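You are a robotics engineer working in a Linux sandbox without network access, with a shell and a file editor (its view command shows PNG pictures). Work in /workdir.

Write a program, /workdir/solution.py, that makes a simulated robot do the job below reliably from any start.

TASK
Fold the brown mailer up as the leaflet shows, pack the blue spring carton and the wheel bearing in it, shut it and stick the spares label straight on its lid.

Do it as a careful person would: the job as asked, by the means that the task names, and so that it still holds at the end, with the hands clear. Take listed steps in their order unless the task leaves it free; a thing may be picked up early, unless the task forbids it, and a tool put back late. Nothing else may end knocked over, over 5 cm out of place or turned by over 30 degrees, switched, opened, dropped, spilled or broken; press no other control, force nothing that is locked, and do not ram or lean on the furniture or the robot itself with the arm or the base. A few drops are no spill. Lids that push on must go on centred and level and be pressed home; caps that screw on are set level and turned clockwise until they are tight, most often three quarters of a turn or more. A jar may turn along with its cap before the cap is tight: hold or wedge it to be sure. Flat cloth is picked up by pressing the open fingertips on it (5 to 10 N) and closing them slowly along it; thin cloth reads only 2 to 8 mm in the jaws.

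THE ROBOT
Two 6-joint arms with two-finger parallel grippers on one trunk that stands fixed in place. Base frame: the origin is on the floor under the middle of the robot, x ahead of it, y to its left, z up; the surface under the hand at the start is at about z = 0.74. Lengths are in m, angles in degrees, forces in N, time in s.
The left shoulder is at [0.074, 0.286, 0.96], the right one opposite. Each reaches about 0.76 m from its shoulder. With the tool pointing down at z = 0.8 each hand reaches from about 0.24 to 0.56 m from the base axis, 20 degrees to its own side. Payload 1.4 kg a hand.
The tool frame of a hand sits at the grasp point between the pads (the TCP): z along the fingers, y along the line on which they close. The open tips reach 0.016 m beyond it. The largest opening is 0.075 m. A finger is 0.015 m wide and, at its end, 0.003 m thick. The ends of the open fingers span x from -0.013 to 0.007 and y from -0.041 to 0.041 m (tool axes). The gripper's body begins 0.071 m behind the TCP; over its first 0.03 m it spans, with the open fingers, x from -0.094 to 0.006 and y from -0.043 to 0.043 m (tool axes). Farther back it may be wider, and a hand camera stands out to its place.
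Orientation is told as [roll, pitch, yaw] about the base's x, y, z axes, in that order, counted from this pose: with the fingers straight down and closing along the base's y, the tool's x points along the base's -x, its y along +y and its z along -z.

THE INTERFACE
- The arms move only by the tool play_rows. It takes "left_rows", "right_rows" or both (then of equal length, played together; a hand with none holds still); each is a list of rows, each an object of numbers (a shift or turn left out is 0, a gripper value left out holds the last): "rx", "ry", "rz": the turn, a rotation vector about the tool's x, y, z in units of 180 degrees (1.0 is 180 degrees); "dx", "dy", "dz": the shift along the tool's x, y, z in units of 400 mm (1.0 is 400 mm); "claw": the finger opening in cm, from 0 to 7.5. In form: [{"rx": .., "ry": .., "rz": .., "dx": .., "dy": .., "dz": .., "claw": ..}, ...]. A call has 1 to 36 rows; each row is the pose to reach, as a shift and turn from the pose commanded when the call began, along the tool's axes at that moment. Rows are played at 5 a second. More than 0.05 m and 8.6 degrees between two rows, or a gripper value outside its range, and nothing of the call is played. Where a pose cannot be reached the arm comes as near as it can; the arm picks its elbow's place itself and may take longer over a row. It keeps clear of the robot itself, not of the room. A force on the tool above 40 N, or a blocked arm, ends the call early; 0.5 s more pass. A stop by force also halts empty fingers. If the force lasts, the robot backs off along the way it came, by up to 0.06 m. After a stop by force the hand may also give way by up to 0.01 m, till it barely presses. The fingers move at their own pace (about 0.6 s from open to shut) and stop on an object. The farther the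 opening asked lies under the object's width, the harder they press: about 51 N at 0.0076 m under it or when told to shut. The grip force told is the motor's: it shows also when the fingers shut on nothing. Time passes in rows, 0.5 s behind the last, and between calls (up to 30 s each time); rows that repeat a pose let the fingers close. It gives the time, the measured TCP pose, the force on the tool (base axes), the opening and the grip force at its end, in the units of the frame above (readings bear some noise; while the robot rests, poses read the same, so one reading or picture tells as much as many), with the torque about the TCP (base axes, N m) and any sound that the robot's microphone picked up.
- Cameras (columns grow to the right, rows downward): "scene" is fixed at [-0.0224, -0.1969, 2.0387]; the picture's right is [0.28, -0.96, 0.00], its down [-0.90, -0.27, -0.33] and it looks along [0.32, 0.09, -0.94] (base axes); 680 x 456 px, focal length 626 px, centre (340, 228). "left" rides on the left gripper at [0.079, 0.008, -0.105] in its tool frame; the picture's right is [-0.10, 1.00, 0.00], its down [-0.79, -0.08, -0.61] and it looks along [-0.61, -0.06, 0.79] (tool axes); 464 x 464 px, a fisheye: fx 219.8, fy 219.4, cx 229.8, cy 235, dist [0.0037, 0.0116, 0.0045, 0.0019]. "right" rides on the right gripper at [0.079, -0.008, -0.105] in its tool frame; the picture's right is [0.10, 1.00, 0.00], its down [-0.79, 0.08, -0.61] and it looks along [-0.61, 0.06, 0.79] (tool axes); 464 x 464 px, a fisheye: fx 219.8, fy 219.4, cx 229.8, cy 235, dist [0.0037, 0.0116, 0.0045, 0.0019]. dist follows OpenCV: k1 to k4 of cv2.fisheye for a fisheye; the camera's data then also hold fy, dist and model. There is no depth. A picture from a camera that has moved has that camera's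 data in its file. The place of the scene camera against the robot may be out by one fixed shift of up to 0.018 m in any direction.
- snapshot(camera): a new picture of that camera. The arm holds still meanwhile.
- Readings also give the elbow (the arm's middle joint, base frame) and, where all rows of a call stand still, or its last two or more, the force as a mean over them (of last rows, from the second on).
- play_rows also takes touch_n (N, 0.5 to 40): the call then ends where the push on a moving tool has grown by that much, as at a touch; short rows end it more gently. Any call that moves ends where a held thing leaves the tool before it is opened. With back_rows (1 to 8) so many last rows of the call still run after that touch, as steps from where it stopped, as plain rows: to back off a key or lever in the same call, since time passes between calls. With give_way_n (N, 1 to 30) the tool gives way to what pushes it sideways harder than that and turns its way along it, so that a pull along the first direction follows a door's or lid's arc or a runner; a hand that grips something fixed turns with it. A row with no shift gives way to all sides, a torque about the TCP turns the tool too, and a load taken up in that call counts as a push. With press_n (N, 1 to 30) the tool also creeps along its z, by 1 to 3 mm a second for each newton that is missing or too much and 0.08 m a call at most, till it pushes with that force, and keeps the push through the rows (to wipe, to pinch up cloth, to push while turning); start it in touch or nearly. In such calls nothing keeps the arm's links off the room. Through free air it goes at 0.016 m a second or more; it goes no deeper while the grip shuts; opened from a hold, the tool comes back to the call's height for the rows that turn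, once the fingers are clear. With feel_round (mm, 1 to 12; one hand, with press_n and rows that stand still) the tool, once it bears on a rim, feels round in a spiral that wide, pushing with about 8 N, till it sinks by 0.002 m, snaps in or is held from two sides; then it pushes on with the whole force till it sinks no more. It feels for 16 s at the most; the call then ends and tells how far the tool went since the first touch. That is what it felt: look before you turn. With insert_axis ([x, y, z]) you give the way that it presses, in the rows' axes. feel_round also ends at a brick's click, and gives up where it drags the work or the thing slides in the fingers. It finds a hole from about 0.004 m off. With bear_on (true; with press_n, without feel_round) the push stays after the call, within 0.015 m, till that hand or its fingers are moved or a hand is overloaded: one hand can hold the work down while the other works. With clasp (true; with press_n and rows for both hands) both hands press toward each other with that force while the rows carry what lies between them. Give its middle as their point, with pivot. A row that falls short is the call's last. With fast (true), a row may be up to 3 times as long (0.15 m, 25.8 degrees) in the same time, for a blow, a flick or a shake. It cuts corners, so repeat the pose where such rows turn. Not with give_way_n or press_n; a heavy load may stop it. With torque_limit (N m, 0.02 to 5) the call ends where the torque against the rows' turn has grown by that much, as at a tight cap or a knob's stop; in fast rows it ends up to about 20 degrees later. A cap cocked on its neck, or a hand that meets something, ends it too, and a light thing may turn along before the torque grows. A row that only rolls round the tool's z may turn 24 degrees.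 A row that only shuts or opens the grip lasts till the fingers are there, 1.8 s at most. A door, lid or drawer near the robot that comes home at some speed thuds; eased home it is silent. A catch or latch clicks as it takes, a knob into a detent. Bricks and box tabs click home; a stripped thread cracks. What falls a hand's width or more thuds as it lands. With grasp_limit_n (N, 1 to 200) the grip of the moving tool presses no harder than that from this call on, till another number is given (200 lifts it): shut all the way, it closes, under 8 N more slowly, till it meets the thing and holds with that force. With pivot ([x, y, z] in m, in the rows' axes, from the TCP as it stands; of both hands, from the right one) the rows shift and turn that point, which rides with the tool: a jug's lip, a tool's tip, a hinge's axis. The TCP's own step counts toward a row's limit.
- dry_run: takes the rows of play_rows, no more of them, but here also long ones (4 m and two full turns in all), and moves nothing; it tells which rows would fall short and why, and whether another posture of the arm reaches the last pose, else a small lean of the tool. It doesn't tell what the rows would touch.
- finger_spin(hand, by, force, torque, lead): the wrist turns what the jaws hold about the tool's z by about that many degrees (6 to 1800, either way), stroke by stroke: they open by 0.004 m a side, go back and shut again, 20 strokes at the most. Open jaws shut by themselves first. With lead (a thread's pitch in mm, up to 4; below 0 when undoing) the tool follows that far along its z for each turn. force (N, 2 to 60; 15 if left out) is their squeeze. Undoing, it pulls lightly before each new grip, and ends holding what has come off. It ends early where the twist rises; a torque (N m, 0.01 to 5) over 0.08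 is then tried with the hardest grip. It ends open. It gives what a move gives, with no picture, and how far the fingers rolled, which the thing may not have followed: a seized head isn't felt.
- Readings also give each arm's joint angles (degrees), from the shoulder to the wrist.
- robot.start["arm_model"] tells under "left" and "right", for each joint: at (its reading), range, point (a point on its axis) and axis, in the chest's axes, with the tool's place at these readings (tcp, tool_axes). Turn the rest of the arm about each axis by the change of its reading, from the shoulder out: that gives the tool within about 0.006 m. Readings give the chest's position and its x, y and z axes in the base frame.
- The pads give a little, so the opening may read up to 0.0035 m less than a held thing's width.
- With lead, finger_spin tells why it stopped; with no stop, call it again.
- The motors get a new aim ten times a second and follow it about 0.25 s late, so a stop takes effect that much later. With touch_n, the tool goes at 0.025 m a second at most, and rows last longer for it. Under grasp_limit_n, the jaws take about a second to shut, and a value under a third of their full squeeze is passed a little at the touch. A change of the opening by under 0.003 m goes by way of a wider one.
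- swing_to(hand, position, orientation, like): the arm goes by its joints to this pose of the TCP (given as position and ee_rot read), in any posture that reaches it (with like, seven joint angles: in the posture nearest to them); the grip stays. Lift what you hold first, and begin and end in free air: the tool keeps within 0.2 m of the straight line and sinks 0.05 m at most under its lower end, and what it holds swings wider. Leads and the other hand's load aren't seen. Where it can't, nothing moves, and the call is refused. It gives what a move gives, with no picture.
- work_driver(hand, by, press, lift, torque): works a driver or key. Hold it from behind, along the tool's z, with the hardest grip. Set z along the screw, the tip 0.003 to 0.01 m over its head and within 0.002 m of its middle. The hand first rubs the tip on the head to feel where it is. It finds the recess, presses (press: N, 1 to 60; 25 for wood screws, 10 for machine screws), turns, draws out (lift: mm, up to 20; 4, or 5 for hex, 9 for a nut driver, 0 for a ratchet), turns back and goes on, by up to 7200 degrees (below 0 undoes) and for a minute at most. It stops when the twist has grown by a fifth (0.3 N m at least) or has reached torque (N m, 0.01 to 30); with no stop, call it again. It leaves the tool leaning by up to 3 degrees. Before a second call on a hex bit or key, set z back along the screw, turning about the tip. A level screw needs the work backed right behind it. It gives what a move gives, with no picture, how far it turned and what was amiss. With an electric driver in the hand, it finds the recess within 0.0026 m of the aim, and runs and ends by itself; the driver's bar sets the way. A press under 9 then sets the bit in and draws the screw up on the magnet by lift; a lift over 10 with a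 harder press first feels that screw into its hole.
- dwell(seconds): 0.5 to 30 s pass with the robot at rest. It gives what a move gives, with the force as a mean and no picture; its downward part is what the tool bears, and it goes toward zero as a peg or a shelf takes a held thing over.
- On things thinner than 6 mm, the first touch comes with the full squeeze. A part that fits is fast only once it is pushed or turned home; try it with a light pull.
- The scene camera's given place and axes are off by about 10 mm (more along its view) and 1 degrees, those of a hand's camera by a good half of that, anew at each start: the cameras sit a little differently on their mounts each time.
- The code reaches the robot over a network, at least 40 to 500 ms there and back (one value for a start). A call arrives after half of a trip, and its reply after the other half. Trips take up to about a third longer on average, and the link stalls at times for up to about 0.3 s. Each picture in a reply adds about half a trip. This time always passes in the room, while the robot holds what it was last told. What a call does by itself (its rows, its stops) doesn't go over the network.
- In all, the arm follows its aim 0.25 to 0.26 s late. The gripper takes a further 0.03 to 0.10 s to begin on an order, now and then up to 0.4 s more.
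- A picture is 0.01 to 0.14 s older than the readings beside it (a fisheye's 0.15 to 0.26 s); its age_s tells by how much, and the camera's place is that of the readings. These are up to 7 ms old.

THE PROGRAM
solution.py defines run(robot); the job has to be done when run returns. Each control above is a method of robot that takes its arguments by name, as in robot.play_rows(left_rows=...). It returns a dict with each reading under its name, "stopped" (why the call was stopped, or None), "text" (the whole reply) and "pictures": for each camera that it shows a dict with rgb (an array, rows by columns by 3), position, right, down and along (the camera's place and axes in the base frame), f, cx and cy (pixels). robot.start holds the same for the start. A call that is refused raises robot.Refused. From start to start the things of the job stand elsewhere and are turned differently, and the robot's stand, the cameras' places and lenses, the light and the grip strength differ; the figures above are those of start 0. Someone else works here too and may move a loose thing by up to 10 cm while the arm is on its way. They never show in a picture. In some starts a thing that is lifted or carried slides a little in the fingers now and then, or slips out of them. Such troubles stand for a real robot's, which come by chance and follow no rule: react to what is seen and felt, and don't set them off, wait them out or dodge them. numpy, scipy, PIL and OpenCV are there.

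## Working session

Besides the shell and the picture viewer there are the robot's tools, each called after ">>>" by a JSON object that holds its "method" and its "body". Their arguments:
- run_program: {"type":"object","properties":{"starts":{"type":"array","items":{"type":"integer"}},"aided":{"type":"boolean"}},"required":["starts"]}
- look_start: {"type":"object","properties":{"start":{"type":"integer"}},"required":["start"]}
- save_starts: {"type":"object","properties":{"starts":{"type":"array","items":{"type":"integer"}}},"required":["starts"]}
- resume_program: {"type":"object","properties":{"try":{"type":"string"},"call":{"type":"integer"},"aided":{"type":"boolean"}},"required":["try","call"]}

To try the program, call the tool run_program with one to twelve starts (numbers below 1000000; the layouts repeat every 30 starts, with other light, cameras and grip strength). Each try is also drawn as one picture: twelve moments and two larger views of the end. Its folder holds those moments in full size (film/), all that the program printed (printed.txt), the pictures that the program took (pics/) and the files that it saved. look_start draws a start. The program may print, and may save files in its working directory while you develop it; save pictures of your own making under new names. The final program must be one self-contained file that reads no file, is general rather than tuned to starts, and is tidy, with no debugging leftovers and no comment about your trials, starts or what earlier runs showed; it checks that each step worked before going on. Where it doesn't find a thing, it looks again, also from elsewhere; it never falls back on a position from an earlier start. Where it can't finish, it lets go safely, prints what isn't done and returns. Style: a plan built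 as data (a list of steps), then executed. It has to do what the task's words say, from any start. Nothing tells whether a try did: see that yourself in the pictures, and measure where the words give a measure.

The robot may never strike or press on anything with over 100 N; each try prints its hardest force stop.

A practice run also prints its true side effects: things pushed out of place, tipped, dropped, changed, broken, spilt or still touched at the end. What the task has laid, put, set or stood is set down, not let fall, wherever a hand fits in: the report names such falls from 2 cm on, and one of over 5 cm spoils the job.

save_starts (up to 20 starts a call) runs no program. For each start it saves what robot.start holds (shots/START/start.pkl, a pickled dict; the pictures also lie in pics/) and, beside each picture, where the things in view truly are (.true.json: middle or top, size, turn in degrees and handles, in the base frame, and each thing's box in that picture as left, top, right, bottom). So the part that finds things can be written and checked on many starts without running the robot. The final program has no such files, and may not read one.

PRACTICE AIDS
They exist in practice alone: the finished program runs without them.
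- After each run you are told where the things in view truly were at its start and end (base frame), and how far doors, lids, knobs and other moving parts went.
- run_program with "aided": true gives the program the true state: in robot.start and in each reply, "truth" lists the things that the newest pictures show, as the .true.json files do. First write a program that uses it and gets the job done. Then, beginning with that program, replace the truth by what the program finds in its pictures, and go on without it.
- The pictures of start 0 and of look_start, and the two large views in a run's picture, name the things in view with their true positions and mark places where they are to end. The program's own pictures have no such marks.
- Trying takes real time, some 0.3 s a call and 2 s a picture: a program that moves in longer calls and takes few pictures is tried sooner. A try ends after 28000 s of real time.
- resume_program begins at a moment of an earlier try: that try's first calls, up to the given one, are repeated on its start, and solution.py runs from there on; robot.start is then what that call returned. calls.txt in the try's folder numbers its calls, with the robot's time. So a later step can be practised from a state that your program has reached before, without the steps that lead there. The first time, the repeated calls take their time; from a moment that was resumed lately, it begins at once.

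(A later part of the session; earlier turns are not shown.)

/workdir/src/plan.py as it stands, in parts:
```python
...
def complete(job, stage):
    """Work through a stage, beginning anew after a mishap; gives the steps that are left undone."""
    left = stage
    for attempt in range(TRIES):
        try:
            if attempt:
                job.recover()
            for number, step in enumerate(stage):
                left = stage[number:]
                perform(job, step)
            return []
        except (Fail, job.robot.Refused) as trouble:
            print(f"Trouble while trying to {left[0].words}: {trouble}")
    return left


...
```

```bash
cd /workdir; for s in 5 1 7 12 16 21; do echo "=== $s"; grep -E "##|CRASH|L end" runs/042_start$s/notes.txt | sed -E 's/ ## / /; s/Trouble while trying to/TROUBLE/' | awk '/TROUBLE|Not done|CRASH|L end/{printf "\n   %s\n", substr($0,1,130); next} {printf "%s %s %s %s %s; ", $1,$3,$5,$6,$7}'; echo; done
```

```text
=== 5
0 find things  ; 16 get carton out of; 28 get bearing out of; 40 pick tuck flap up; 73 draw blank to where; 80 pick front wall up; 113 stand front wall up; 123 stand back wall up; 145 bring right side within; 154 fold right front ear; 163 fold right back ear; 182 crease right side ; 187 roll right wall over; 212 click right wall's tabs; 215 bring left side within; 227 fold left front ear; 235 fold left back ear; 243 crease left side ; 248 roll left wall over; 271 click left wall's tabs; 274 bring mailer to where; 277 pack carton  ; 295 pack bearing  ; 313 see both lie in; 314 fold lid's left wing; 333 bend tuck flap ; 339 fold lid's right wing; 358 shut lid  ; 396 take label  ; 403 stick label on the; 
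   420 t1009 TROUBLE stick the label on the lid: the right hand can't get to its place
426 see the label sits; 427 see the label sits; 
   428 t1023 TROUBLE see that the label sits straight: it didn't take
430 see the label sits; 431 see the label sits; 
   432 t1023 TROUBLE see that the label sits straight: it didn't take
434 see the label sits; 435 see the label sits; 
   436 t1023 TROUBLE see that the label sits straight: it didn't take
438 see the label sits; 439 see the label sits; 
   440 t1023 TROUBLE see that the label sits straight: it didn't take

   440 t1023 Not done: see that the label sits straight

   442 L end [7. 34. 61.] yaw 1.2 {'tilt': 2, 'foot_top_z': [0.799, 0.803]}

=== 1
0 find things  ; 16 get carton out of; 28 get bearing out of; 28 push blank within reach; 35 pick tuck flap up; 68 draw blank to where; 75 pick front wall up; 100 stand front wall up; 110 stand back wall up; 132 bring right side within; 141 fold right front ear; 150 fold right back ear; 169 crease right side ; 174 roll right wall over; 199 click right wall's tabs; 202 bring left side within; 214 fold left front ear; 222 fold left back ear; 230 crease left side ; 235 roll left wall over; 260 click left wall's tabs; 263 bring mailer to where; 269 pack carton  ; 287 pack bearing  ; 305 see both lie in; 306 fold lid's left wing; 324 bend tuck flap ; 330 fold lid's right wing; 349 shut lid  ; 382 take label  ; 389 stick label on the; 429 see the label sits; 430 The is packed, shut; 
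   432 L end [23. 21. 60.] yaw -1.2 {'tilt': 2, 'foot_top_z': [0.798, 0.803]}

=== 7
0 find things  ; 16 get carton out of; 28 get bearing out of; 
   30 t52 TROUBLE get the bearing out of the way: the bearing has moved
34 get bearing out of; 46 push blank within reach; 69 pick tuck flap up; 100 pick tuck flap up; 
   132 t255 TROUBLE pick the tuck flap up: it didn't take
136 pick tuck flap up; 167 pick tuck flap up; 
   198 t373 TROUBLE pick the tuck flap up: it didn't take
202 pick tuck flap up; 234 pick tuck flap up; 
   266 t487 TROUBLE pick the tuck flap up: it didn't take
270 pick tuck flap up; 301 pick tuck flap up; 
   333 t603 TROUBLE pick the tuck flap up: it didn't take

   335 t608 Not done: pick the tuck flap up; draw the blank to where there is room; pick the front wall up; stand the front wall up; 

   337 L end [249. -349. 78.] yaw -57.9 {'tilt': 0, 'foot_top_z': [0.814, 0.816]}

=== 12
0 find things  ; 16 get carton out of; 28 get bearing out of; 40 push blank within reach; 56 pick tuck flap up; 81 draw blank to where; 88 pick front wall up; 121 stand front wall up; 131 stand back wall up; 153 bring right side within; 162 fold right front ear; 171 fold right back ear; 190 crease right side ; 195 roll right wall over; 218 click right wall's tabs; 221 bring left side within; 233 fold left front ear; 241 fold left back ear; 249 crease left side ; 254 roll left wall over; 277 click left wall's tabs; 281 click left wall's tabs; 
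   285 t707 TROUBLE click the left wall's tabs home: it didn't take
293 fold left front ear; 307 fold left front ear; 315 fold left back ear; 
   318 t776 TROUBLE fold the left back ear in: the mailer has moved
326 fold left back ear; 341 roll left wall over; 363 click left wall's tabs; 367 click left wall's tabs; 
   371 t893 TROUBLE click the left wall's tabs home: it didn't take
379 bring left side within; 388 fold left front ear; 396 fold left front ear; 
   404 t963 TROUBLE fold the left front ear in: it didn't take
412 fold left front ear; 426 fold left front ear; 434 fold left back ear; 
   437 t1033 TROUBLE fold the left back ear in: the mailer has moved

   443 t1048 Not done: fold the left back ear in; crease the left side; roll the left wall over the ears; click the left wall's tabs 

   445 L end [289. 163. 75.] yaw 14.3 {'tilt': 0, 'foot_top_z': [0.814, 0.816]}

=== 16
0 find things  ; 16 get carton out of; 
   21 t40 TROUBLE get the carton out of the way: the carton isn't in the hand
25 get carton out of; 37 get bearing out of; 49 push blank within reach; 65 pick tuck flap up; 90 draw blank to where; 97 pick front wall up; 130 stand front wall up; 140 stand back wall up; 162 bring right side within; 171 fold right front ear; 180 fold right back ear; 199 crease right side ; 204 roll right wall over; 230 click right wall's tabs; 235 click right wall's tabs; 
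   240 t596 TROUBLE click the right wall's tabs home: it didn't take
248 fold right front ear; 263 roll right wall over; 307 roll right wall over; 
   341 t785 TROUBLE roll the right wall over the ears: it didn't take

   370 t837 TROUBLE roll the right wall over the ears: the mailer isn't to be seen

   391 t870 TROUBLE roll the right wall over the ears: the mailer isn't to be seen

   412 t904 TROUBLE roll the right wall over the ears: the mailer isn't to be seen

   412 t904 Not done: roll the right wall over the ears; click the right wall's tabs home; bring the left side within reach; fold the

   414 L end [474. 212. 75.] yaw 19.2 {'tilt': 0, 'foot_top_z': [0.814, 0.816]}

=== 21
0 find things  ; 16 get carton out of; 28 get bearing out of; 40 push blank within reach; 62 pick tuck flap up; 88 draw blank to where; 95 pick front wall up; 128 stand front wall up; 138 stand back wall up; 160 bring right side within; 169 fold right front ear; 178 fold right back ear; 197 crease right side ; 204 roll right wall over; 
   205 t469 TROUBLE roll the right wall over the ears: the right hand can't get to its place
211 bring right side within; 
   211 t478 TROUBLE bring the right side within reach: there is no room to fold the right side
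213 bring right side within; 
   213 t478 TROUBLE bring the right side within reach: there is no room to fold the right side
215 bring right side within; 
   215 t478 TROUBLE bring the right side within reach: there is no room to fold the right side
217 bring right side within; 
   217 t478 TROUBLE bring the right side within reach: there is no room to fold the right side

   217 t478 Not done: bring the right side within reach; fold the right front ear in; fold the right back ear in; crease the right si

   219 L end [-481. -61. 74.] yaw 159.9 {'tilt': 0, 'foot_top_z': [0.814, 0.816]}
```

```bash
cd /workdir && wc -l src/*.py
```

```text
    62 src/clear.py
   270 src/close.py
   232 src/core.py
    64 src/exp.py
    91 src/find.py
    54 src/flat0.py
   260 src/job.py
   152 src/lab.py
   112 src/mailer.py
     4 src/main.py
   318 src/moves.py
   203 src/moves0.py
   313 src/opening.py
    83 src/plan.py
   177 src/push.py
     1 src/res.py
   224 src/rig.py
    50 src/rig0.py
   157 src/sight.py
   260 src/spots.py
    46 src/tips.py
   156 src/world.py
    51 src/x0.py
    28 src/x1.py
    15 src/x10.py
    40 src/x11.py
    63 src/x12.py
    70 src/x13.py
    64 src/x14.py
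    51 src/x15.py
    21 src/x16.py
    33 src/x17.py
    28 src/x2.py
    54 src/x3.py
    74 src/x4.py
    41 src/x5.py
    63 src/x6.py
    23 src/x7.py
    24 src/x8.py
    30 src/x9.py
    39 src/y1.py
     3 src/y2.py
     6 src/y3.py
     6 src/y4.py
    11 src/z1.py
     5 src/z2.py
  4132 total
```

```bash
cd /workdir && cat src/core.py src/tips.py src/mailer.py
```

```text
from collections import namedtuple
from contextlib import contextmanager, suppress
from copy import copy
from functools import cache
from itertools import chain, product

import cv2
import numpy as np
from scipy.ndimage import gaussian_filter, grey_closing, map_coordinates
from scipy.spatial import ConvexHull
from scipy.spatial.distance import cdist
from scipy.spatial.transform import Rotation

SIDES = ("left", "right")
DOWN = np.diag([-1.0, 1.0, -1.0])
UP = np.array([0.0, 0.0, 1.0])
TABLE = 0.74
TIP = 0.016


# ---------------------------------------------------------------- geometry

def unit(v):
    v = np.asarray(v, float)
    return v / np.linalg.norm(v)


def turn(axis, degrees):
    """Rotation matrix about a unit axis."""
    x, y, z = axis
    k = np.array([[0, -z, y], [z, 0, -x], [-y, x, 0]])
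    a = np.radians(degrees)
    return np.eye(3) + np.sin(a) * k + (1 - np.cos(a)) * k @ k


def attitude(yaw=0.0, pitch=0.0, roll=0.0):
    """Tool axes for angles counted from the fingers-down pose."""
    return turn((0, 0, 1), yaw) @ turn((0, 1, 0), pitch) @ turn((1, 0, 0), roll) @ DOWN


def frame(rotation=None, position=(0, 0, 0)):
    t = np.eye(4)
    if rotation is not None:
        t[:3, :3] = rotation
    t[:3, 3] = position
    return t


def inverse(t):
    return frame(t[:3, :3].T, -t[:3, :3].T @ t[:3, 3])


def carry(t, points):
    return np.asarray(points, float) @ t[:3, :3].T + t[:3, 3]


def about(axis, point, degrees):
    r = turn(axis, degrees)
    return frame(r, np.asarray(point) - r @ point)


def placed(x, y, yaw):
    return frame(turn(UP, yaw), (x, y, TABLE))


def heading(t):
    return np.degrees(np.arctan2(t[1, 0], t[0, 0]))


def cos_sin(degrees):
    return np.cos(np.radians(degrees)), np.sin(np.radians(degrees))


def steps(first, last, most):
    return np.linspace(first, last, int(np.ceil(abs(last - first) / most)) + 1)


def rotvec(rotation):
    return Rotation.from_matrix(rotation).as_rotvec()


def nudge(v):
    """Frame of a shift v[:3] and a rotation vector v[3:]."""
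    return frame(Rotation.from_rotvec(v[3:6]).as_matrix(), v[:3])


def blend(a, b, share):
    w = rotvec(a[:3, :3].T @ b[:3, :3])
    return frame(a[:3, :3] @ Rotation.from_rotvec(w * share).as_matrix(),
                 a[:3, 3] + share * (b[:3, 3] - a[:3, 3]))


def apart(a, b):
    """Distance (m) and angle (degrees) between two frames."""
    return (np.linalg.norm(a[:3, 3] - b[:3, 3]),
            np.degrees(np.linalg.norm(rotvec(a[:3, :3].T @ b[:3, :3]))))


def wrap(degrees):
    return (degrees + 180.0) % 360.0 - 180.0


# -------------------------------------------------------------- kinematics

def tool_reading(reply, side):
    roll, pitch, yaw = reply[side + "_ee_rot"]
    return frame(attitude(yaw, pitch, roll), reply[side + "_position"])


class Chain:
    """One arm's six joints, from the model that the robot gives at the start."""

    def __init__(self, start, side):
        model = start["arm_model"][side]
        keep = [i for i, a in enumerate(model["axis"]) if np.linalg.norm(a) > 0.5]
        self.keep = keep
        self.at = np.array(model["at"])[keep]
        self.limits = np.array(model["range"])[keep]
        self.axes = [unit(model["axis"][i]) for i in keep]
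        chest = np.array(start["chest position"])
        self.points = [np.array(model["point"][i]) + chest for i in keep]
        u, _, v = np.linalg.svd(np.array(model["tool_axes"]).T)
        self.tool = frame(u @ v, np.array(model["tcp"]) + chest)
        wrist = self.points[5] + self.axes[5] * ((self.points[4] - self.points[5]) @ self.axes[5])
        self.wrist = carry(inverse(self.tool), wrist)
        out = unit((wrist - self.points[0]) * (1, 1, 0))
        plane = np.array([((p - self.points[0]) @ out, p[2]) for p in (*self.points[1:4], wrist)])
        self.shoulder, self.lengths = plane[0], np.linalg.norm(np.diff(plane, axis=0), axis=1)
        self.zero = self.angles(self.tool)
        self.senses = np.sign(wrap(self.angles(self.forward(self.at + 2.0)) - self.zero))

    def links(self, q):
        t, out = np.eye(4), []
        for axis, point, angle in zip(self.axes, self.points, q - self.at):
            t = t @ about(axis, point, angle)
            out.append(t)
        return out

    def forward(self, q):
        return self.links(q)[-1] @ self.tool

    def jacobian(self, q):
        links = self.links(q)
        tool = links[-1] @ self.tool
        axes = np.array([t[:3, :3] @ a for t, a in zip(links, self.axes)])
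        points = np.array([carry(t, p) for t, p in zip(links, self.points)])
        return tool, np.hstack([np.cross(axes, tool[:3, 3] - points), axes]).T

    def weight_torque(self, q):
        """The torque of the arm's own weight about each joint (N m)."""
        links = self.links(q)
        points = np.array([carry(t, p) for t, p in zip(links, self.points)])
        axes = np.array([t[:3, :3] @ a for t, a in zip(links, self.axes)])
        centres = np.array([points[0], *(points[1:4] + points[2:5]) / 2, points[5],
                            carry(links[-1] @ self.tool, (-0.04, 0, -0.085))])
        masses = np.array([0.0, 1.47, 0.98, 0.47, 0.4, 0.55])
        moments = np.cumsum((centres * masses[:, None])[::-1], 0)[::-1]
        levers = moments - points * np.cumsum(masses[::-1])[::-1, None]
        return -9.81 * (levers[:, 1] * axes[:, 0] - levers[:, 0] * axes[:, 1])

    def angles(self, tool):
        """The six angles that make up a posture, each from a zero of its own (degrees)."""
        wrist = carry(tool, self.wrist)
        bearing = np.arctan2(*(wrist - self.points[0])[1::-1])
        out = np.array([np.cos(bearing), np.sin(bearing), 0.0])
        across, fingers = np.cross(UP, out), tool[:3, 2]
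        dip = np.arctan2(-fingers[2], fingers @ out)
        upper, fore, last = self.lengths
        reach = (wrist - self.points[0]) @ out - self.shoulder[0] - last * np.cos(dip)
        rise = wrist[2] - self.shoulder[1] + last * np.sin(dip)
        bend = np.arccos(np.clip((reach ** 2 + rise ** 2 - upper ** 2 - fore ** 2) / (2 * upper * fore), -1, 1))
        lift = -np.arctan2(rise, reach) - np.arctan2(fore * np.sin(bend), upper + fore * np.cos(bend))
        swivel = np.sin(dip) * out + np.cos(dip) * UP
        roll = np.arctan2(swivel @ tool[:3, 1], -swivel @ tool[:3, 0])
        return np.degrees([bearing, lift, bend, dip - lift - bend, np.arcsin(fingers @ across), roll])

    def solve(self, goal):
        """Joint angles for a pose of the tool, whether or not the joints go that far."""
        return self.at + self.senses * wrap(self.angles(goal) - self.zero)

    def slack(self, q):
        """By how many degrees each joint keeps off its nearer end."""
        return np.minimum(q - self.limits[:, 0], self.limits[:, 1] - q)

    def spare(self, q):
        """How much farther the arm would reach if its elbow were straight (m)."""
        bend = self.zero[2] + self.senses[2] * (q[2] - self.at[2])
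        return self.lengths[:2].sum() * (1 - np.cos(np.radians(bend) / 2))


# ----------------------------------------------------------------- cameras

class View:
    """A picture with its lens and its place."""

    def __init__(self, data):
        self.rgb = np.asarray(data["rgb"])
        u, _, v = np.linalg.svd(np.array([data["right"], data["down"], data["along"]], float).T)
        self.pose = frame(u @ v, data["position"])
        self.f = np.array([data["f"], data.get("fy", data["f"])], float)
        self.centre = np.array([data["cx"], data["cy"]], float)
        self.dist = np.array(data["dist"], float) if "dist" in data else None

    def bend(self, angle):
        k, a = self.dist, angle * angle
        return angle * (1 + a * (k[0] + a * (k[1] + a * (k[2] + a * k[3]))))

    def pixels(self, local):
        """Pixels of points given in the camera's own frame."""
        if self.dist is None:
            return local[..., :2] / np.maximum(local[..., 2:], 1e-6) * self.f + self.centre
        r = np.linalg.norm(local[..., :2], axis=-1, keepdims=True) + 1e-12
        return local[..., :2] / r * self.bend(np.arctan2(r, local[..., 2:])) * self.f + self.centre

    def project(self, points):
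        return self.pixels(carry(inverse(self.pose), points))

    def rays(self, pixels):
        """Unit rays, in the camera's own frame."""
        xy = (np.asarray(pixels, float) - self.centre) / self.f
        r = np.linalg.norm(xy, axis=-1, keepdims=True) + 1e-12
        if self.dist is None:
            angle = np.arctan(r)
        else:
            angle = np.minimum(r, 1.6)
            for _ in range(8):
                angle -= 0.8 * (self.bend(angle) - np.minimum(r, 1.6))
        return np.concatenate([xy / r * np.sin(angle), np.cos(angle)], -1)

    def onto(self, pixels, height):
        rays = self.rays(pixels) @ self.pose[:3, :3].T
        return self.pose[:3, 3] + rays * ((height - self.pose[2, 3]) / rays[..., 2:])


# Outlines of the two open fingertips in the left hand's picture, in pixels from each tip's end.
TIP_OUTLINES = ([(5.0, 30.0), (4.8, 14.0), (1.8, 0.6), (-1.8, 0.0), (-18.8, 28.0)],
                [(19.5, 27.5), (1.8, 0.0), (-1.9, 0.7), (-2.3, 16.0), (-0.8, 30.0)])
TIP_CORNER = np.array([0.0059, 0.0392, 0.016])


def sample(image, pixels):
    return cv2.remap(image, pixels[..., 0].astype("f4"), pixels[..., 1].astype("f4"),
                     cv2.INTER_LINEAR, borderMode=cv2.BORDER_REPLICATE)


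def find_tip(shade, outline, guess):
    """Pixel of a dark fingertip's end near the guess, and how well its outline stands out."""
    points, normals = [], []
    for a, b in zip(outline[:-1], outline[1:]):
        length = np.linalg.norm(b - a)
        count = int(length) if length > 5 else 14
        points += [a + (b - a) * (k + 0.5) / count for k in range(count)]
        normals += [np.array([a[1] - b[1], b[0] - a[0]]) / length] * count
    points, normals = np.array(points), np.array(normals)
    normals *= np.sign(((points - [0, 20]) * normals).sum(1).mean())
    best = np.asarray(guess, float)
    for reach, step in ((26, 1.0), (1.5, 0.15)):
        ticks = np.arange(-reach, reach + step / 2, step)
        shifts = best + np.stack(np.meshgrid(ticks, ticks), -1).reshape(-1, 2)
        at = shifts[:, None] + points
        inner, outer = sample(shade, at - 0.8 * normals), sample(shade, at + 0.8 * normals)
        score = (np.clip(outer - inner, -0.2, None) / (outer + inner + 10)).mean(1) if step == 1 else (outer - inner).mean(1)
        if step == 1:
            quality = score.max()
        best = shifts[score.argmax()]
    return best, quality


def find_tips(view, mount, side):
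    """Pixels of the two open fingertips; the first is the one on the tool's -y."""
    shade = cv2.GaussianBlur(view.rgb[..., :2].astype("f4").mean(-1), (0, 0), 0.6)
    outlines = [np.array(o) for o in TIP_OUTLINES]
    if side == "right":
        outlines = [o * [-1, 1] for o in outlines[::-1]]
    corners = np.array([TIP_CORNER * [1, -1, 1], TIP_CORNER])
    guesses = view.pixels(carry(inverse(mount), corners))
    found = [find_tip(shade, o, g) for o, g in zip(outlines, guesses)]
    return np.array([f[0] for f in found]), min(f[1] for f in found), corners


# -------------------------------------------------------------- the mailer

CARD = 0.003


def both_halves(half):
    return half + [(-x, y) for x, y in half[::-1]]


def die_line():
    """Each panel of the blank: parent, a point on its crease, the way it runs, outline (mm).

    The mailer's own frame: x to its right, y toward its lid, z up from under its floor.
    """
    panels = {
        "floor": (None, (0, 0), (0, 1), both_halves([(93.3, -56.5), (93.3, 56.5)])),
        "front wall": ("floor", (0, -56.5), (0, -1), both_halves(
            [(3, -106.5), (8, -110.5), (10, -115.5), (90, -115.5), (90, -56.5)])),
        "back wall": ("floor", (0, 56.5), (0, 1), both_halves([(90, 56.5), (90, 115.7)])),
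        "lid": ("back wall", (0, 115.7), (0, 1), both_halves([(82, 115.7), (82, 225)])),
        "tuck flap": ("lid", (0, 225), (0, 1), both_halves([(77, 225), (77, 260), (72, 273), (60, 279)])),
    }
    ear = [(90, 60), (139, 61), (142, 64), (142, 99), (118, 111.5), (90, 113)]
    inner = [(159.2, 53.4), (217, 52), (217, 41), (221.5, 40), (221.5, 20), (217, 19)]
    sides = {
        "front ear": ("front wall", (90, -85), [(x, -y) for x, y in ear]),
        "back ear": ("back wall", (90, 85), ear),
        "outer wall": ("floor", (93.3, 0), [(93.3, -58), (152.4, -58), (152.4, 58), (93.3, 58)]),
        "wall top": ("outer wall", (152.4, 0), [(152.4, -53.5), (159.2, -53.4), (159.2, 53.4), (152.4, 53.5)]),
        "inner wall": ("wall top", (159.2, 0), inner + [(x, -y) for x, y in inner[::-1]]),
        "lid wing": ("lid", (82, 170), [(82, 118), (100, 126), (118, 143), (132, 168), (132, 203), (82, 219)]),
    }
    for side, sign in (("left", -1), ("right", 1)):
        for name, (parent, (x, y), outline) in sides.items():
            parent = f"{side} {parent}" if parent in sides else parent
            panels[f"{side} {name}"] = (parent, (sign * x, y), (sign, 0), [(sign * a, b) for a, b in outline])
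    return panels


class Blank:
    """The mailer as panels on creases, with points along the panels' edges."""

    def __init__(self):
        panels = die_line()
        self.names = list(panels)
        self.index = {name: k for k, name in enumerate(self.names)}
        self.parents = [self.index.get(p[0]) for p in panels.values()]
        self.pivots = np.array([(*p[1], 1.5) for p in panels.values()]) / 1000
        self.runs = np.array([(*p[2], 0.0) for p in panels.values()])
        self.axes = np.cross(self.runs, UP)
        self.outlines = [np.array(p[3], float) / 1000 for p in panels.values()]
        self.moved_by = np.eye(len(panels), dtype=bool)
        for k, parent in enumerate(self.parents):
            if parent is not None:
                self.moved_by[k] |= self.moved_by[parent]
        self.chart = np.full((1201, 1201), -1, np.int32)
        for k, outline in enumerate(self.outlines):
            cv2.fillPoly(self.chart, [np.round(outline * 2000 + 600).astype(np.int32)], k)
        hulls = [ConvexHull(outline).equations for outline in self.outlines]
        self.hulls = np.array([np.resize(hull, (max(map(len, hulls)), 3)) for hull in hulls])
        edges = [(k, *e) for k, outline in enumerate(self.outlines) for e in self.along(outline)]
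        self.owner = np.array([e[0] for e in edges])
        self.points = np.array([e[1] for e in edges])
        self.normals = np.array([e[2] for e in edges])
        self.neighbour = self.panel_at(self.points + 0.0008 * self.normals)

    @staticmethod
    def along(outline, step=0.005):
        after = np.roll(outline, -1, 0)
        sense = np.sign((outline[:, 0] * after[:, 1] - outline[:, 1] * after[:, 0]).sum())
        for a, b in zip(outline, after):
            count = int(np.linalg.norm(b - a) / step)
            way = unit(b - a)
            for k in range(count if count > 1 else 0):
                yield (*(a + (b - a) * (k + 0.5) / count), 0.0), (sense * way[1], -sense * way[0], 0.0)

    def panel_at(self, flat):
        cell = np.clip(np.round(flat[..., :2] * 2000 + 600), 0, 1200).astype(int)
        return self.chart[cell[..., 1], cell[..., 0]]

    def frames(self, pose, folds):
        """For each panel, the frame that takes its place in the flat blank to where it is."""
        out = [pose]
        for k in range(1, len(self.names)):
            out.append(out[self.parents[k]] @ about(self.axes[k], self.pivots[k], folds[k]))
        return np.array(out)

    def rim(self, frames):
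        owners = frames[self.owner]
        return np.einsum("nij,nj->ni", owners[:, :3, :3], self.points) + owners[:, :3, 3]

    def distances(self, frames, points):
        """For each panel, how far the points are from it."""
        local = (points - frames[:, None, :3, 3]) @ frames[:, :3, :3]
        beside = (local[..., :2] @ self.hulls[..., :2].transpose(0, 2, 1) + self.hulls[:, None, :, 2]).max(-1)
        return np.hypot(np.maximum(beside, 0), np.maximum(np.abs(local[..., 2] - CARD / 2) - CARD / 2, 0))

    def hits(self, frames, eye, rays):
        """The first panel that each ray meets (-1 for none), and how far off."""
        first, depth = np.full(len(rays), -1), np.full(len(rays), np.inf)
        for k, panel in enumerate(frames):
            origin, ways = carry(inverse(panel), eye), rays @ panel[:3, :3]
            for level in (0.0, CARD / 2, CARD):
                t = (level - origin[2]) / (ways[:, 2] + 1e-12)
                met = (t > 0) & (t < depth) & (self.panel_at(origin + ways * t[:, None]) == k)
                first[met], depth[met] = k, t[met]
        return first, depth


BLANK = Blank()
```

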